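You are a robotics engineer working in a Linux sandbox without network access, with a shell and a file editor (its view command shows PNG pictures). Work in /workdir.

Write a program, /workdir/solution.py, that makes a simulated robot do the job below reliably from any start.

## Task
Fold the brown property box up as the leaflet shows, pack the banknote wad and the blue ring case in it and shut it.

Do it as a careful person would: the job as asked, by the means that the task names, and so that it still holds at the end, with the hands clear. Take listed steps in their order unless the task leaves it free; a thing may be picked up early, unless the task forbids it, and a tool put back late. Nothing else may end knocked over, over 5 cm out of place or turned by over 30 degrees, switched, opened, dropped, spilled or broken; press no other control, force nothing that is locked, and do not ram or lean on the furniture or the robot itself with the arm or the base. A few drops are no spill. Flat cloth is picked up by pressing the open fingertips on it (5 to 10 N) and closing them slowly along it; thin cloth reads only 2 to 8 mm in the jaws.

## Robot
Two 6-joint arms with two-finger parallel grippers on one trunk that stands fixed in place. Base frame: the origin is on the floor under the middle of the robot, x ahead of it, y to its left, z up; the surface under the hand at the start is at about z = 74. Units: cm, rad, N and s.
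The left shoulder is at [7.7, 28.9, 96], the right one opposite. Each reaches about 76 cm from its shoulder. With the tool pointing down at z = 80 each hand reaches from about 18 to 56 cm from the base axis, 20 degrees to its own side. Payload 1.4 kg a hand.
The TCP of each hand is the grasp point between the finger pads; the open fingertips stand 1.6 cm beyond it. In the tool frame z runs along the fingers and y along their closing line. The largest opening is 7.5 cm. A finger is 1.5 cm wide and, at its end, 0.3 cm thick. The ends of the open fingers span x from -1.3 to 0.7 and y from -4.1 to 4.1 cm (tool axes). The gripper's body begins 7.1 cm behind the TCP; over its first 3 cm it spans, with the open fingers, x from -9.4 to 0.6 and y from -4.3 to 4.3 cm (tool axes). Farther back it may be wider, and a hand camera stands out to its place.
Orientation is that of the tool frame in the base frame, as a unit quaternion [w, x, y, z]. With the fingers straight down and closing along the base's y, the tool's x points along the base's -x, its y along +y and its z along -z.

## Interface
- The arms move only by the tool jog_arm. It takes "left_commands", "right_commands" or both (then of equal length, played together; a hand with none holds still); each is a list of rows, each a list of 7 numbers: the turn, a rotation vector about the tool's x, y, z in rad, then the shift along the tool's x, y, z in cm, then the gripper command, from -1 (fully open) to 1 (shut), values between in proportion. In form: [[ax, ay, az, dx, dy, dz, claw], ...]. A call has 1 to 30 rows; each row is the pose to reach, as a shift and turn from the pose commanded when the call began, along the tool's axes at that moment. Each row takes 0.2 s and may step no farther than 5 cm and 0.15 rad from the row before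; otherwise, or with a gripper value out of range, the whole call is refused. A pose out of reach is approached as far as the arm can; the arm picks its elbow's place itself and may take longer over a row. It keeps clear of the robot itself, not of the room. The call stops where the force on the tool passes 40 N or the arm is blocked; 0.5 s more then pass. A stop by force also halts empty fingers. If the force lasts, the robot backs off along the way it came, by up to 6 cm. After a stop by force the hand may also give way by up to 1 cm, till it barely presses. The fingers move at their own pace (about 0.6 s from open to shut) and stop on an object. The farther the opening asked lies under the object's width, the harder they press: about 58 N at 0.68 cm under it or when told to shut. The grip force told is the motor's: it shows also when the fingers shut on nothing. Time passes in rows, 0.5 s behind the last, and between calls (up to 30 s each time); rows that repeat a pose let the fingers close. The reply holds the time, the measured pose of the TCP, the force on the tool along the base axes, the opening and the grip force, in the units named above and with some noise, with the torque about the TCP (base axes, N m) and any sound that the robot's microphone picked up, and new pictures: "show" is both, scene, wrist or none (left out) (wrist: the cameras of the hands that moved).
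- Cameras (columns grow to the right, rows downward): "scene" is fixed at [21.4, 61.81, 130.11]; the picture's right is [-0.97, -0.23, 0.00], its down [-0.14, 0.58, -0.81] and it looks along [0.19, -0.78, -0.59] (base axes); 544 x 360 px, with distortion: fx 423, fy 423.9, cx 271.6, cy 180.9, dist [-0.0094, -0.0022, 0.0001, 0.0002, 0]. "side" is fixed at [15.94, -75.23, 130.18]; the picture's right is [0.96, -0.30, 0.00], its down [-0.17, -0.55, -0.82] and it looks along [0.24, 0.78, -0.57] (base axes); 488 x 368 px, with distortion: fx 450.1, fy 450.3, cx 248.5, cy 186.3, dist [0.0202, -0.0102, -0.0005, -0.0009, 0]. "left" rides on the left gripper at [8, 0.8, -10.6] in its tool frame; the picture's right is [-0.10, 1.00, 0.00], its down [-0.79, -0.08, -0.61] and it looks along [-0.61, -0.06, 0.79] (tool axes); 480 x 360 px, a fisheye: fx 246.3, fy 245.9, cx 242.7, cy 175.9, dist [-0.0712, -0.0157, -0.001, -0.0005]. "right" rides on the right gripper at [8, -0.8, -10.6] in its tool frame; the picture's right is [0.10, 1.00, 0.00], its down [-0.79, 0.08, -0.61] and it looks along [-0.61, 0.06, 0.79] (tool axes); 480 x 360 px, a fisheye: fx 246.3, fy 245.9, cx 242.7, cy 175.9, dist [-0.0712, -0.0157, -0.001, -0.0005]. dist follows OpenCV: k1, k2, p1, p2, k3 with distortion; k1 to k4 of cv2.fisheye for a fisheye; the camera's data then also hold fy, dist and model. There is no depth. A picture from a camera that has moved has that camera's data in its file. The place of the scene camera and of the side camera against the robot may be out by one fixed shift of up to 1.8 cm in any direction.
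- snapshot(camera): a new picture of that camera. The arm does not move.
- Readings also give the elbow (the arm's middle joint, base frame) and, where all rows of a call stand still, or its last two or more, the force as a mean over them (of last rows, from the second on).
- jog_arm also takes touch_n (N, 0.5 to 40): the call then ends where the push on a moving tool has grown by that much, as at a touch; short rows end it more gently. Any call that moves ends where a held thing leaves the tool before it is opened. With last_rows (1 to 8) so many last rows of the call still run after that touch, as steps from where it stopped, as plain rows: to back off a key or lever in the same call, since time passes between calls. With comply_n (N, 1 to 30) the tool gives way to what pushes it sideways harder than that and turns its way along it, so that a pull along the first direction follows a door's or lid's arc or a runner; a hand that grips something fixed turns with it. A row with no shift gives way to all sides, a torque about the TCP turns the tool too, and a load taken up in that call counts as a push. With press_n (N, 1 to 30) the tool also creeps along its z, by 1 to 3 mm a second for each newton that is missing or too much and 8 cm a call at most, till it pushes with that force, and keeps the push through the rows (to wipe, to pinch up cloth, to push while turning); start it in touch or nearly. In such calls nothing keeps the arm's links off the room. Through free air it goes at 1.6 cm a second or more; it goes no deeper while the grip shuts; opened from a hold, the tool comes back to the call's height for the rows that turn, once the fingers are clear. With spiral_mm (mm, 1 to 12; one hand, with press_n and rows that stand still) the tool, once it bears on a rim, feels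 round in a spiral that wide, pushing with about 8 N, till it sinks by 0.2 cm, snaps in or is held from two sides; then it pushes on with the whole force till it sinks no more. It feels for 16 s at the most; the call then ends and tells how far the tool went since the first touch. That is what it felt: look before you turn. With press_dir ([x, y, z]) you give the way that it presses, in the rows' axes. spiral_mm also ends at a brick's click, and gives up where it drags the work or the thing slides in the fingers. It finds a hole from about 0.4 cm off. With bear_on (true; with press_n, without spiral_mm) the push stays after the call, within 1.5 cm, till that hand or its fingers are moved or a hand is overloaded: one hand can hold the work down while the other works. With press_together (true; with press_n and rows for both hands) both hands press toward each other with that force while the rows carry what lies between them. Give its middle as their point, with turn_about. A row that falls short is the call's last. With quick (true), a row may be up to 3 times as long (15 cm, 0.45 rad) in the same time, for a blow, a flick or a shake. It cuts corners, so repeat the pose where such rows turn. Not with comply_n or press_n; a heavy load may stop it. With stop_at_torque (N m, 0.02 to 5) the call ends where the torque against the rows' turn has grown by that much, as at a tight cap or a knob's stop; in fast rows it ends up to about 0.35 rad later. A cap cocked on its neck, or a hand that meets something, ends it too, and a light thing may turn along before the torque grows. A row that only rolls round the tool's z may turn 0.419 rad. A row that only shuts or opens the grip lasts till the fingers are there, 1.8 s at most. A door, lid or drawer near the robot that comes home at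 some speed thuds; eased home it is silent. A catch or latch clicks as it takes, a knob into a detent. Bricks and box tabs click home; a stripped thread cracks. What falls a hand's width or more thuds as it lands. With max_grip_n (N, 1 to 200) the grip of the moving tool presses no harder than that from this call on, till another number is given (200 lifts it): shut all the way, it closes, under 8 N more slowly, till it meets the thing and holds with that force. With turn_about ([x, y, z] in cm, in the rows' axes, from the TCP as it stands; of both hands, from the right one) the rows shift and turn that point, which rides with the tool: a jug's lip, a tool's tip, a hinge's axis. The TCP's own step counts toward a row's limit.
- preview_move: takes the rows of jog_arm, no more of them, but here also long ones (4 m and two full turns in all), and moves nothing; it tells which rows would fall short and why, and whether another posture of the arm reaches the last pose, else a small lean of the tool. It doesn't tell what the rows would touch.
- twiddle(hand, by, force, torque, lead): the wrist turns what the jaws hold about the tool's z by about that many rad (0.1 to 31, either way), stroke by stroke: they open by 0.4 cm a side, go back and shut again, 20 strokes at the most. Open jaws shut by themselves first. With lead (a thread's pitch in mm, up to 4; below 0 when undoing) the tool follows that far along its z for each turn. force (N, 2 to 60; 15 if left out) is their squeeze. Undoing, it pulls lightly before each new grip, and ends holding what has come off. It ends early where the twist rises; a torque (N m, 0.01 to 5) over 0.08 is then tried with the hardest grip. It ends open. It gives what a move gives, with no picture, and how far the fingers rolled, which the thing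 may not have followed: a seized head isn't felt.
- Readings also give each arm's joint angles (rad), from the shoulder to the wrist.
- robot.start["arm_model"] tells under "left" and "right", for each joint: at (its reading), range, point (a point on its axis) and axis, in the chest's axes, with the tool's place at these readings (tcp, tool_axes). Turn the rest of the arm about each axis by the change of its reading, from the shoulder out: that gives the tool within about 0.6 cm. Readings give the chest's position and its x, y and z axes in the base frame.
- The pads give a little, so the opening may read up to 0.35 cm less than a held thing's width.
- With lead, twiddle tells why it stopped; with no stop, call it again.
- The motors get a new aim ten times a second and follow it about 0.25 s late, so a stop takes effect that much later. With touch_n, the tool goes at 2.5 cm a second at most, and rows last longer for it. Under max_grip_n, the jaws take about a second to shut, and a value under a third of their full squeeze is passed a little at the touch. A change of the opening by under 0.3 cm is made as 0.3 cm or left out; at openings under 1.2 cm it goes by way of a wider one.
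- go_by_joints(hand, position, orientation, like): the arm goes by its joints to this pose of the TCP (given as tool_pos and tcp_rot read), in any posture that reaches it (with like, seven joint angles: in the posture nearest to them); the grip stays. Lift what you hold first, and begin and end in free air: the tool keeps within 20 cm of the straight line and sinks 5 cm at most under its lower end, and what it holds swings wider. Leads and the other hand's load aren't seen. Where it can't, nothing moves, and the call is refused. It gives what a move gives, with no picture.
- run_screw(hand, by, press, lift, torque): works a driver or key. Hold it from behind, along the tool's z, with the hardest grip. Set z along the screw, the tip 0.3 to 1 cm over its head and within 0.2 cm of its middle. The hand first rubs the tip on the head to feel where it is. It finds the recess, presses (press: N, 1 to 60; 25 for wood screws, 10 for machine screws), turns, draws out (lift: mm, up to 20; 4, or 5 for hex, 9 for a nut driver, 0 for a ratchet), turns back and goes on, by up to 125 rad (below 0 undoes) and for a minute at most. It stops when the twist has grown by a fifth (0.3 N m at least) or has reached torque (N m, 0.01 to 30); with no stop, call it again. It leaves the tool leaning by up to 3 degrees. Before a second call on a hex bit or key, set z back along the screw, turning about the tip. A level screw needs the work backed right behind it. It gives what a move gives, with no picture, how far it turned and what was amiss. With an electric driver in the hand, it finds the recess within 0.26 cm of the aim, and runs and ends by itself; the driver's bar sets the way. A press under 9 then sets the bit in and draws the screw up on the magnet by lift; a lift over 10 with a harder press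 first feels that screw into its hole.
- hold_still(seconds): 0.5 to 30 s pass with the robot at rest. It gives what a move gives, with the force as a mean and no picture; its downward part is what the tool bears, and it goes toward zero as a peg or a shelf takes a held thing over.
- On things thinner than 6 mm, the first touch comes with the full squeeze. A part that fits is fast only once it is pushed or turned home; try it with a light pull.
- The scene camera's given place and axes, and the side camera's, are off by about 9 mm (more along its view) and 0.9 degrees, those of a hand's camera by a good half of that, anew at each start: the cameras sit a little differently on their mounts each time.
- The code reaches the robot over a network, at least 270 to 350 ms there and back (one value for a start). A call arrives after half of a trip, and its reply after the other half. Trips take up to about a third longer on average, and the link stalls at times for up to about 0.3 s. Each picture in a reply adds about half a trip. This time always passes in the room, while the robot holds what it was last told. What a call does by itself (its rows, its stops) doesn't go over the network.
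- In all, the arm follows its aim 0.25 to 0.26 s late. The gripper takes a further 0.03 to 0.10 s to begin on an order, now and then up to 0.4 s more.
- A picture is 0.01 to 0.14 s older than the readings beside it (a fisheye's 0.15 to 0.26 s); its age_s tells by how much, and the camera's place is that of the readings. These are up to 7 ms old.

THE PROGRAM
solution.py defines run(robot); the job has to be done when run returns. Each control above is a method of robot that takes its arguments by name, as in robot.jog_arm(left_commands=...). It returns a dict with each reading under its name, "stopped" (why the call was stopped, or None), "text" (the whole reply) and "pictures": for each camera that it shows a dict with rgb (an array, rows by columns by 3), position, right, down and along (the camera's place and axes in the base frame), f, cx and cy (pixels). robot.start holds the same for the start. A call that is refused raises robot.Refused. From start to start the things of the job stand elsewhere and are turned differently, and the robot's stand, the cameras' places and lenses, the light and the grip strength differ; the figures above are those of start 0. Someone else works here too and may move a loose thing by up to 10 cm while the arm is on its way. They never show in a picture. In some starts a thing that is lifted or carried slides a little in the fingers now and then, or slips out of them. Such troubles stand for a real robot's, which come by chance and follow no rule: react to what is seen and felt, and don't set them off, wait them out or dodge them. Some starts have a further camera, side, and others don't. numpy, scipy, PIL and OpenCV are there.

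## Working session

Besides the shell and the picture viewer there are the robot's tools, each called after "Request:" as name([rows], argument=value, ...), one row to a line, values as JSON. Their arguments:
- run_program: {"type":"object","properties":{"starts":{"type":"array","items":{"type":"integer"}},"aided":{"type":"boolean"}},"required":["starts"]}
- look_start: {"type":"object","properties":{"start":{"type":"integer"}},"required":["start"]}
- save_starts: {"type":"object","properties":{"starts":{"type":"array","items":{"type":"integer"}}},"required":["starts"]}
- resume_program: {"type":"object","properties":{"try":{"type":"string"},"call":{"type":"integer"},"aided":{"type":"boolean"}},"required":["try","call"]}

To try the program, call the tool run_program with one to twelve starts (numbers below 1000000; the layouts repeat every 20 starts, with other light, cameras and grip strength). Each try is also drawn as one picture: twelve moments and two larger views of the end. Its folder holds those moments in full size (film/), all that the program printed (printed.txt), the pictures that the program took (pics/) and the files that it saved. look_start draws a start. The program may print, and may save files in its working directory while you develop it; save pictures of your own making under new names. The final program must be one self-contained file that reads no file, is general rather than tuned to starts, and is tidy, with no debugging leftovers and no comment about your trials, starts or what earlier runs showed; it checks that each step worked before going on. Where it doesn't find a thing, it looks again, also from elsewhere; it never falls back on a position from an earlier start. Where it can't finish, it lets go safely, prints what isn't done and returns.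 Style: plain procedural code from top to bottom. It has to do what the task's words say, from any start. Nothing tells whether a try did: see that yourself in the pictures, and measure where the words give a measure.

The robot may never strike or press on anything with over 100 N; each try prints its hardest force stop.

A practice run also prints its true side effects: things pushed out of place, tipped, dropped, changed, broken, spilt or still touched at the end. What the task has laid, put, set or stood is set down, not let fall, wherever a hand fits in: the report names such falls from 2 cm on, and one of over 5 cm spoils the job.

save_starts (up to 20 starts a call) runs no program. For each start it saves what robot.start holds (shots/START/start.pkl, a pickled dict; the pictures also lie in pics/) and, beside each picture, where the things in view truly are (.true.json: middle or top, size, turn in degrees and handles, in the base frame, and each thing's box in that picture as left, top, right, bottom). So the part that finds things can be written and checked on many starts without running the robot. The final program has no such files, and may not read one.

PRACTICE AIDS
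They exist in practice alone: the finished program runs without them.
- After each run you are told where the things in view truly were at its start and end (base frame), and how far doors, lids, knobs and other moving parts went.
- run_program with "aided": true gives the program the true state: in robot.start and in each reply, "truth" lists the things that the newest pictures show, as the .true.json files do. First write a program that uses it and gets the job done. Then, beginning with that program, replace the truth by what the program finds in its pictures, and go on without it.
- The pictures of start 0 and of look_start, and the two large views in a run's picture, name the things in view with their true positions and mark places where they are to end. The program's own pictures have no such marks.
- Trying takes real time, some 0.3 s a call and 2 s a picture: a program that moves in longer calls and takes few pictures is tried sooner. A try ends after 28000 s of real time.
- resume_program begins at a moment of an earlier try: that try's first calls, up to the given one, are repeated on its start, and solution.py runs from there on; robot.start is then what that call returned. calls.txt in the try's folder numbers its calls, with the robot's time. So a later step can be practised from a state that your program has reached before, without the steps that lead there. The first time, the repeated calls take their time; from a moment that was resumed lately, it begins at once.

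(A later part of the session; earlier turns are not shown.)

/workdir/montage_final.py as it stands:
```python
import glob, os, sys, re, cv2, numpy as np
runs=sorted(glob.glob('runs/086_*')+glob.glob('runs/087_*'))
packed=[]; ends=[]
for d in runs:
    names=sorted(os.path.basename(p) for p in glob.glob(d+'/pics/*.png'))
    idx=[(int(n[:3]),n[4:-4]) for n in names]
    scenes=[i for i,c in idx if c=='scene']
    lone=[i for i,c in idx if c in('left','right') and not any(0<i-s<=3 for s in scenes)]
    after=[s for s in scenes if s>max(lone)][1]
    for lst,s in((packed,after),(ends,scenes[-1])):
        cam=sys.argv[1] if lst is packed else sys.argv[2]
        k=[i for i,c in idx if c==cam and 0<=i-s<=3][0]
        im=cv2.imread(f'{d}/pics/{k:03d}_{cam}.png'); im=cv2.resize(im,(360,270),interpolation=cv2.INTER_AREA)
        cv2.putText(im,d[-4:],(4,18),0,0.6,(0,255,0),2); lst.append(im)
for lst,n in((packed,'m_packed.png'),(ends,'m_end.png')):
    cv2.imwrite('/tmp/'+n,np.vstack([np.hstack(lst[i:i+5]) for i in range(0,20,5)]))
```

View /tmp/m_packed.png

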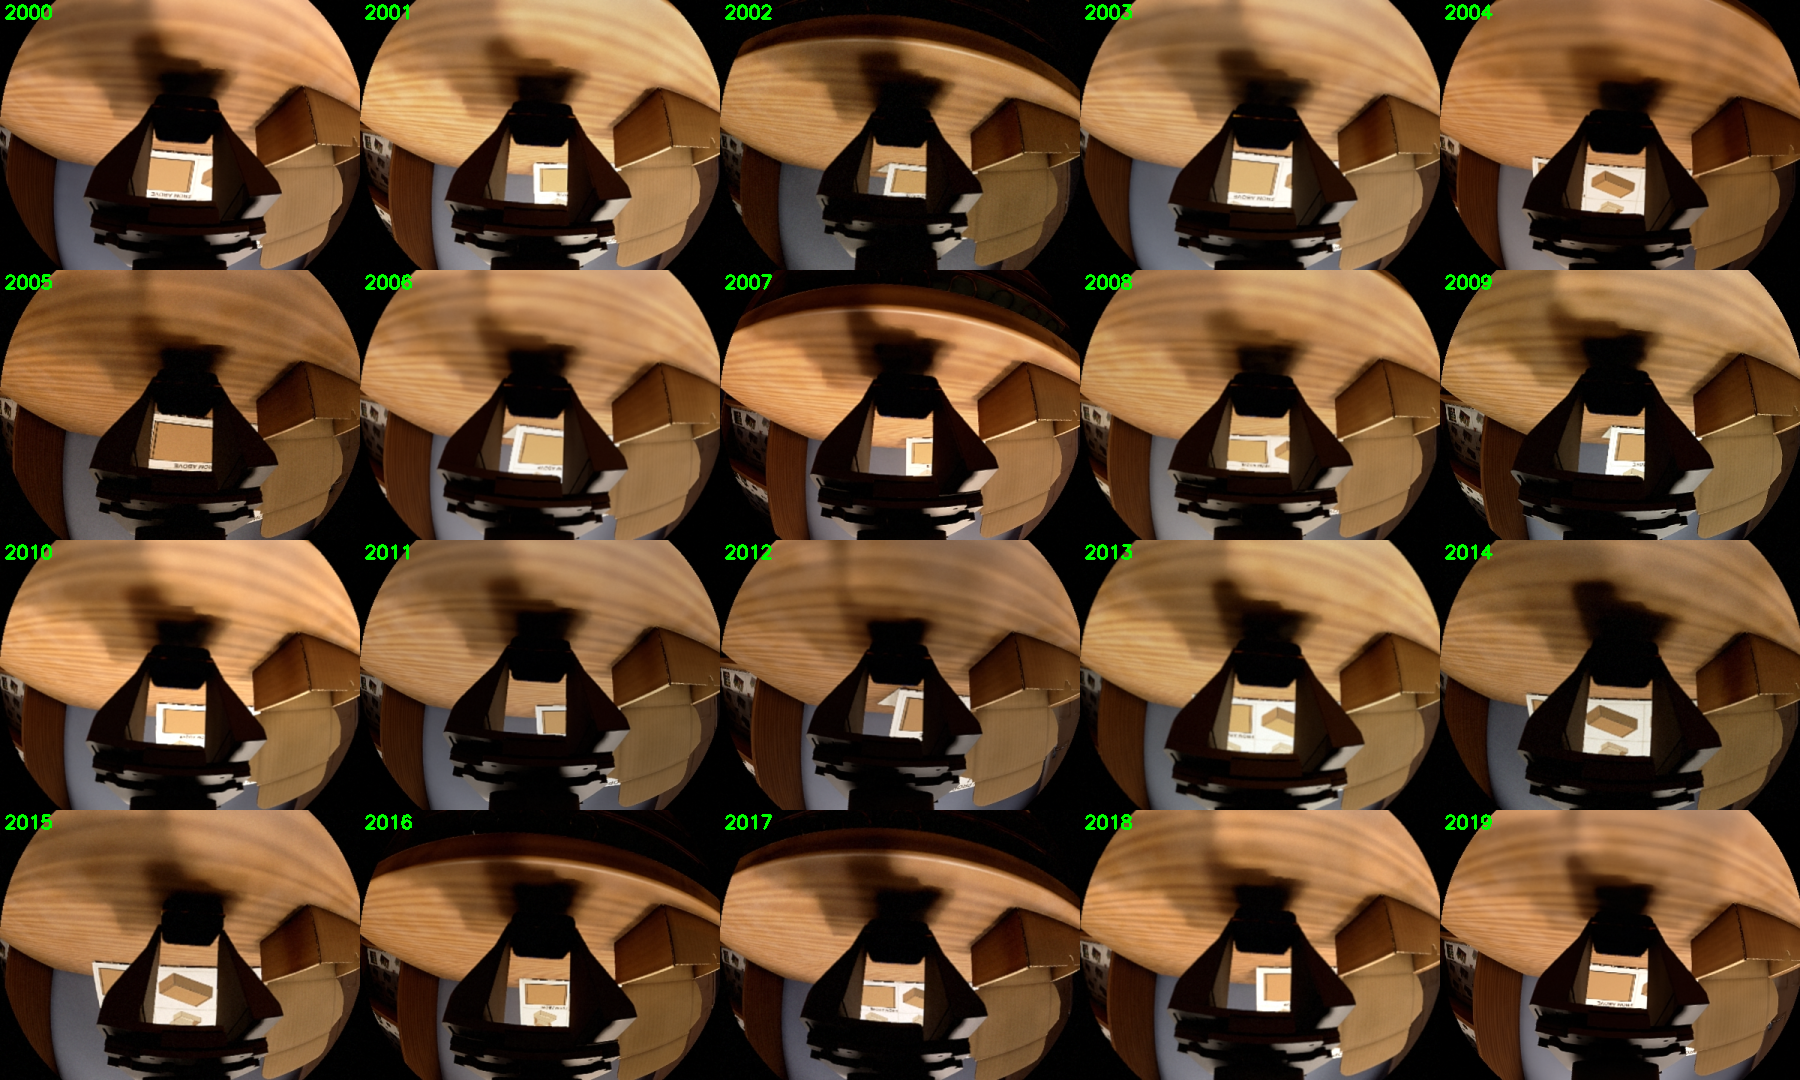

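View /tmp/m_end.png

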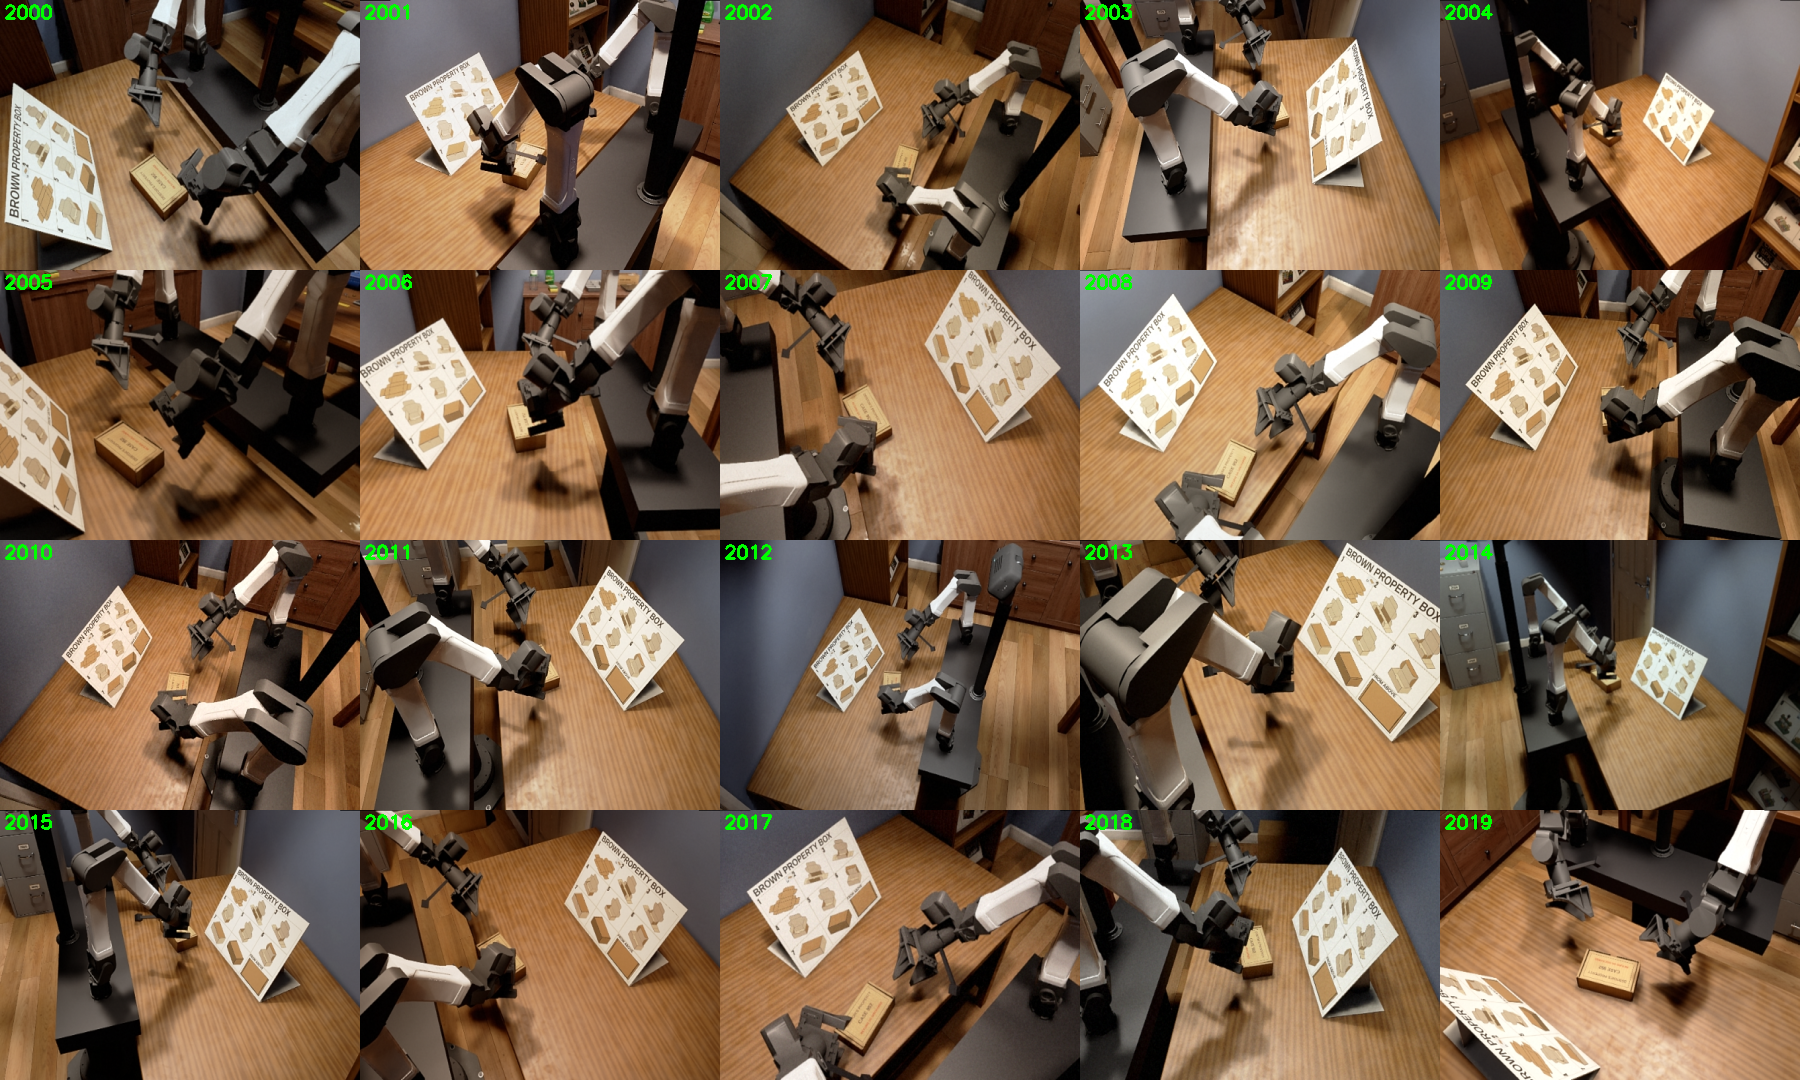

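```bash
cd /workdir && diff -q solution.py old/solution_084.py; sed -i 's/if s>max(lone)\]\[0\]/if s>max(lone)][1]/' montage_final.py && python3 montage_final.py right scene && cp /tmp/m_packed.png /tmp/m_packed_right.png
```

```text
(no output)
```

View /tmp/m_packed_right.png

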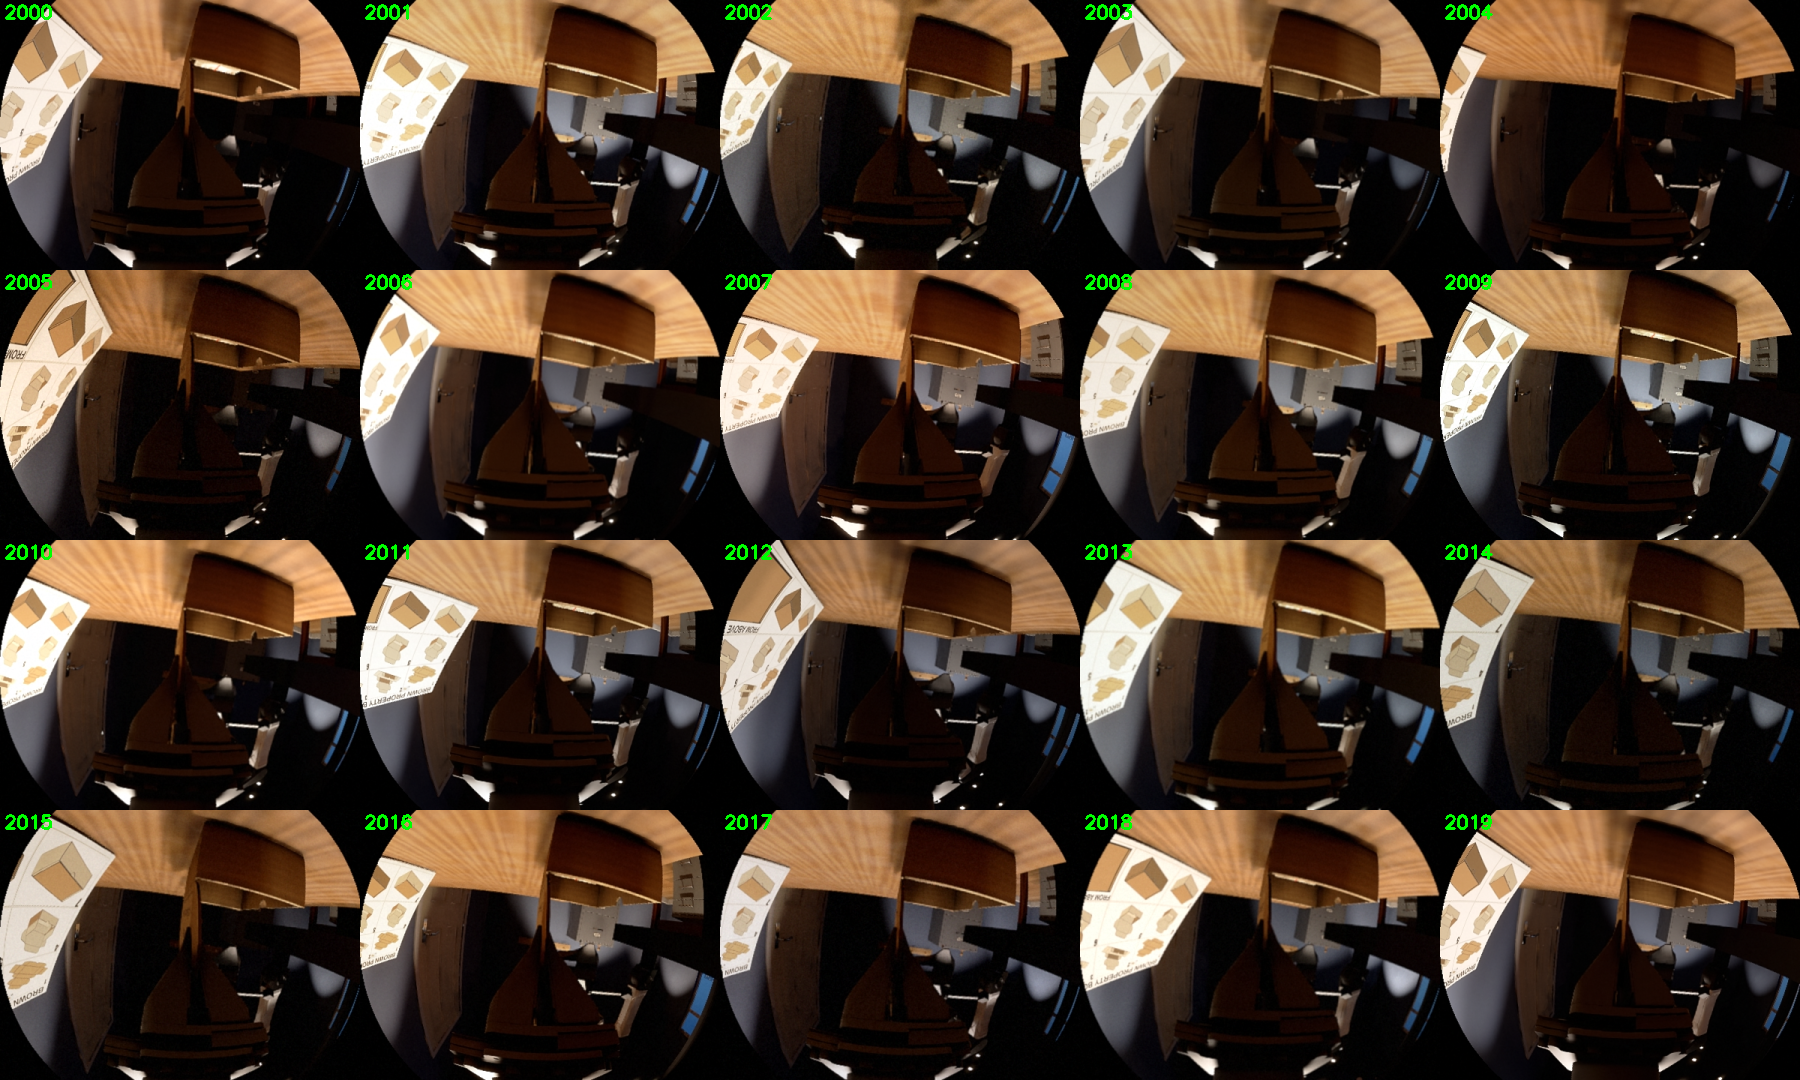

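```bash
cd /workdir && python3 montage_final.py left scene && cp /tmp/m_packed.png /tmp/m_packed_left.png; sed -n '1381,1410p;1917,2024p' solution.py
```

```text
def pack(name):
    clear_hands()
    if not lies_at(S['work'], 3):
        hold_box('left' if S['box'][1, 3] > 0 else 'right')
        clear_hands()
    h = pick(name)
    v = free_berth(h)
    carry(h, [at(spot(h, -1, 18, CARRY), S['grasp'])])
    see_box([OTHER[h]])
    travel(OTHER[h], home(OTHER[h]))
    if not lies_at(S['work'], 4):
        raise Failed('the box has moved')
    carry(h, [at(p, S['grasp']) for p in (spot(h, -1, 18, OVER_WALL), (-1, v, OVER_WALL), (0, v, OVER_WALL - 0.4))])
    set_down(h, S['box'] @ frame(p=(0.1, v, 0)), 9, 1.7)
    S['packed'][name] = np.array([0.1, v, 90])
    travel(h, home(h))


# ---------------------------------------------------------------- laying the blank out

# Fingertip point, way of the fingers and side of the camera, for the left hand.
STUDY = np.array([[(2, 8, 15), (0.1, -0.1, -1), (-0.3, 1, 0)],
                  [(6, 0, 11), (0.45, -0.1, -1), (-1, 0, 0)],
                  [(3, 2, 7), (0.1, -0.8, -1), (-1, 0, 0)],
                  [(6, 10, 7), (0.3, -1, -0.9), (-0.3, -1, 0)],
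                  [(-6, 3, 7), (-0.25, -0.3, -1), (0, 1, 0)],
                  [(8, 4, 7), (0.5, -0.4, -1), (0.3, 1, 0)],
                  [(0, 15, 7), (0.0, 0.2, -1), (-1, 0, 0)]])


def close_box(h):
    if S['fold']['lid'] < 65:
        fold_wings(h)
        fold_tuck(h)
        shut_lid(h)
    else:
        travel(OTHER[h], home(OTHER[h]))
        press_lid(h)
    S['fold'].update({'lid': 88, 'tuck': 88, 'left wing': 103, 'right wing': 103})
    rise(h, height=5)
    see_box(HANDS, {'back': (90, 2), 'lid': (88, 25), 'tuck': (88, 12)}, 1.0, 0.82)
    if not is_shut():
        raise Failed('the lid stands open')


# ---------------------------------------------------------------- the job

def begin(robot):
    start = robot.start
    S.clear()
    S.update(robot=robot, now=start, clicked=set(), cmd={}, want={}, adrift=set(), views=[], places=[], tips={}, bright={},
             items={}, packed={}, studied=False, hold=dict.fromkeys(HANDS),
             arm={h: load_arm(start, h) for h in HANDS}, way={h: np.zeros(6) for h in HANDS},
             torque={h: np.zeros(6) for h in HANDS},
             error={h: np.zeros(12) for h in HANDS}, slip={name: np.zeros(6) for name in start['pictures']},
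             fold={name: 0.0 for name in PANELS})
    S['mount'] = {h: inv(read_pose(h)) @ given_pose(start['pictures'][h]) for h in HANDS}
    for h in HANDS:
        S['cmd'][h], S['want'][h] = read_pose(h), waypoint(tool(h), gap_of(h))


def steps_left():
    """What is still to do, in order: words for it, the creases it may move, its function and that one's arguments."""
    fold, walled = S['fold'], all(map(rolled, HANDS))
    front = ('front', 'left front ear', 'right front ear')
    steps = [('work' not in S, 'find the things', (), lay_out)]
    steps += [(name not in {**S['items'], **S['packed']}, f'find the {name}', (), find_dropped, name) for name in ITEMS]
    steps += [(not walled and not parked(name), f'set the {name} aside', (), park, name) for name in S['items']]
    steps += [(not S['studied'], 'lay the flat box out', (), settle_blank),
              (fold['back'] < 14, 'lift the lid', ('back', 'left wing'), lift_lid, 'left'),
              (fold['back'] < 55, 'fold the back wall up', ('back', 'lid', 'left wing'), raise_back, 'left')]
    steps += [(fold[h + ' wing'] > 14 and len(S['packed']) < len(ITEMS), 'straighten the lid', ('back', h + ' wing'),
               flatten_wing, h) for h in HANDS]
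    steps += [(fold['front'] < 20 or fold['floor'] > 10, 'fold the front wall up', ('floor', 'front', 'back'),
               raise_front, 'left')]
    steps += [(fold[f'{h} {wall} ear'] < 68 and fold[h + ' outer'] < 20, f'fold the {wall} ears in',
               front + ('back', 'lid', f'{h} {wall} ear'), fold_ear, h, wall) for wall in ('back', 'front') for h in HANDS]
    steps += [(not rolled(h) or h not in S['clicked'], f'roll the {h} wall in',
               front + ('back', h + ' wing') + side_creases(h), roll_side, h) for h in HANDS[::-1]]
    steps += [(name not in S['packed'], f'pack the {name}', ('lid', 'left wing', 'right wing'), pack, name) for name in ITEMS]
    steps += [(not is_shut(), 'shut the lid', ('lid', 'tuck', 'left wing', 'right wing'), close_box, 'left')]
    return [step[1:] for step in steps if step[0]]


def clear_hands(keep=False):
    """Lets go, but for a sound hold on the front wall that is to be kept, and takes the free hands out of the way.
    Gives those hands."""
    free = [h for h in HANDS if not (keep and S['hold'][h] == 'front' and CARD / 3 < gap_of(h) < 3 * CARD)]
    for h in free:
        if not S['hold'][h] and cdist([S['want'][h][0]], obstacles()).min() < 5:
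            let_go(h)
    for h in free:
        release(h)
    for h in free:
        travel(h, home(h))
    return free


def recover(creases, keep):
    """After a step that failed, clears the hands and sees how the box stands."""
    if 'work' in S:
        free = clear_hands(keep)
        if S['studied']:
            see_box(free, {name: (S['fold'][name], UNKNOWN) for name in creases}, 2.0)


def work():
    """Takes step after step, until all are done or have failed too often."""
    failures, unsure = [], None
    while steps_left():
        words, creases, step, *arguments = steps_left()[0]
        try:
            if unsure is None:
                step(*arguments)
            else:
                recover(unsure, keep=failures.count(words) % 2)
            unsure = None
        except (Failed, S['robot'].Refused) as trouble:
            print(f'Trying to {words}: {trouble}.')
            failures.append(words)
            unsure = creases
            if failures.count(words) > 4 or len(failures) > 12:
                return


def run(robot):
    begin(robot)
    try:
        work()
    finally:
        left = dict.fromkeys(step[0] for step in steps_left())
        print('Not done: ' + ', '.join(left) + '.' if left else 'The box is folded, packed and shut.')
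        for _ in range(3 if 'work' in S else 0):
            try:
                clear_hands()
                break
            except (Failed, robot.Refused) as trouble:
                print(f'Trying to clear the hands: {trouble}.')
```

View /tmp/m_packed_left.png

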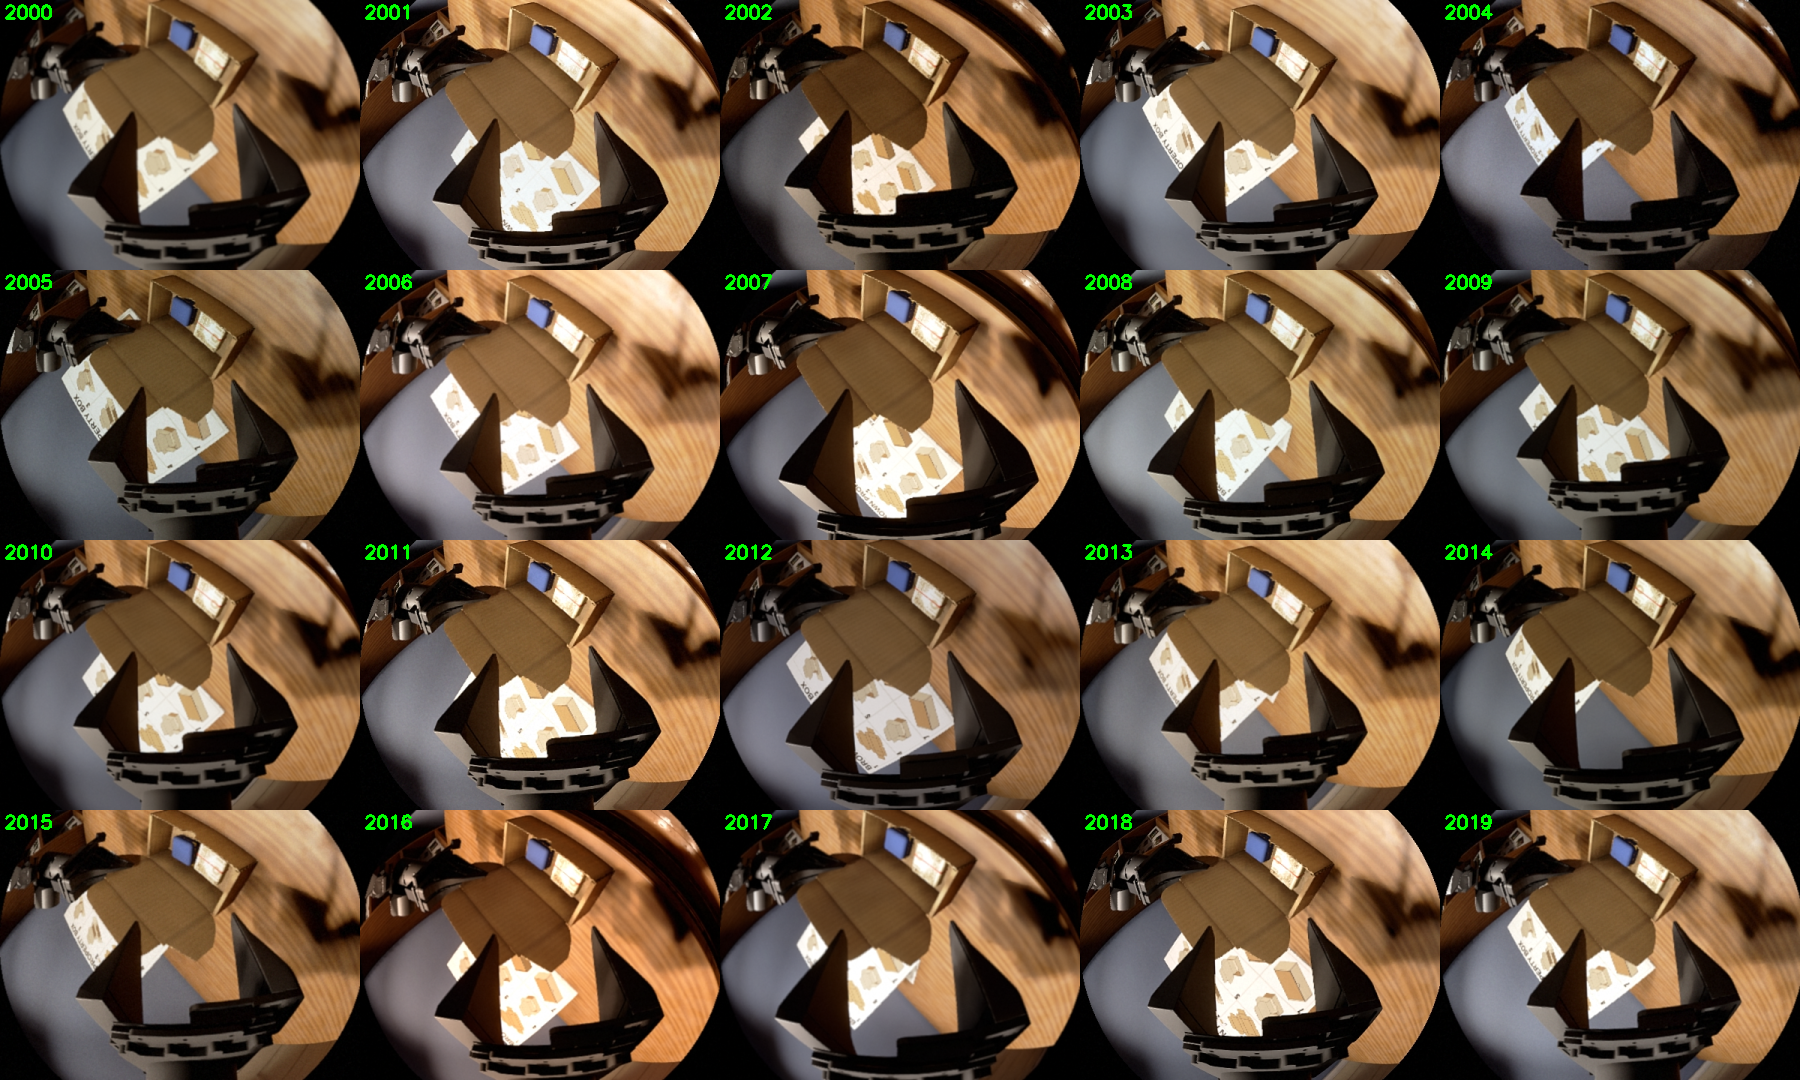

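```bash
cd /workdir && md5sum solution.py runs/08[67]_*/solution.py | cut -c1-32 | sort | uniq -c; grep -n -E "^(import|from) " solution.py; grep -n "print(" solution.py
```

```text
     21 ff9fdeda56cccd8b9e9763a7e91fa67b
6:import re
7:from itertools import product
9:import cv2
10:import numpy as np
11:from scipy.ndimage import distance_transform_edt, map_coordinates
12:from scipy.optimize import least_squares
13:from scipy.spatial.distance import cdist
14:from scipy.spatial.transform import Rotation
2005:            print(f'Trying to {words}: {trouble}.')
2018:        print('Not done: ' + ', '.join(left) + '.' if left else 'The box is folded, packed and shut.')
2024:                print(f'Trying to clear the hands: {trouble}.')
```

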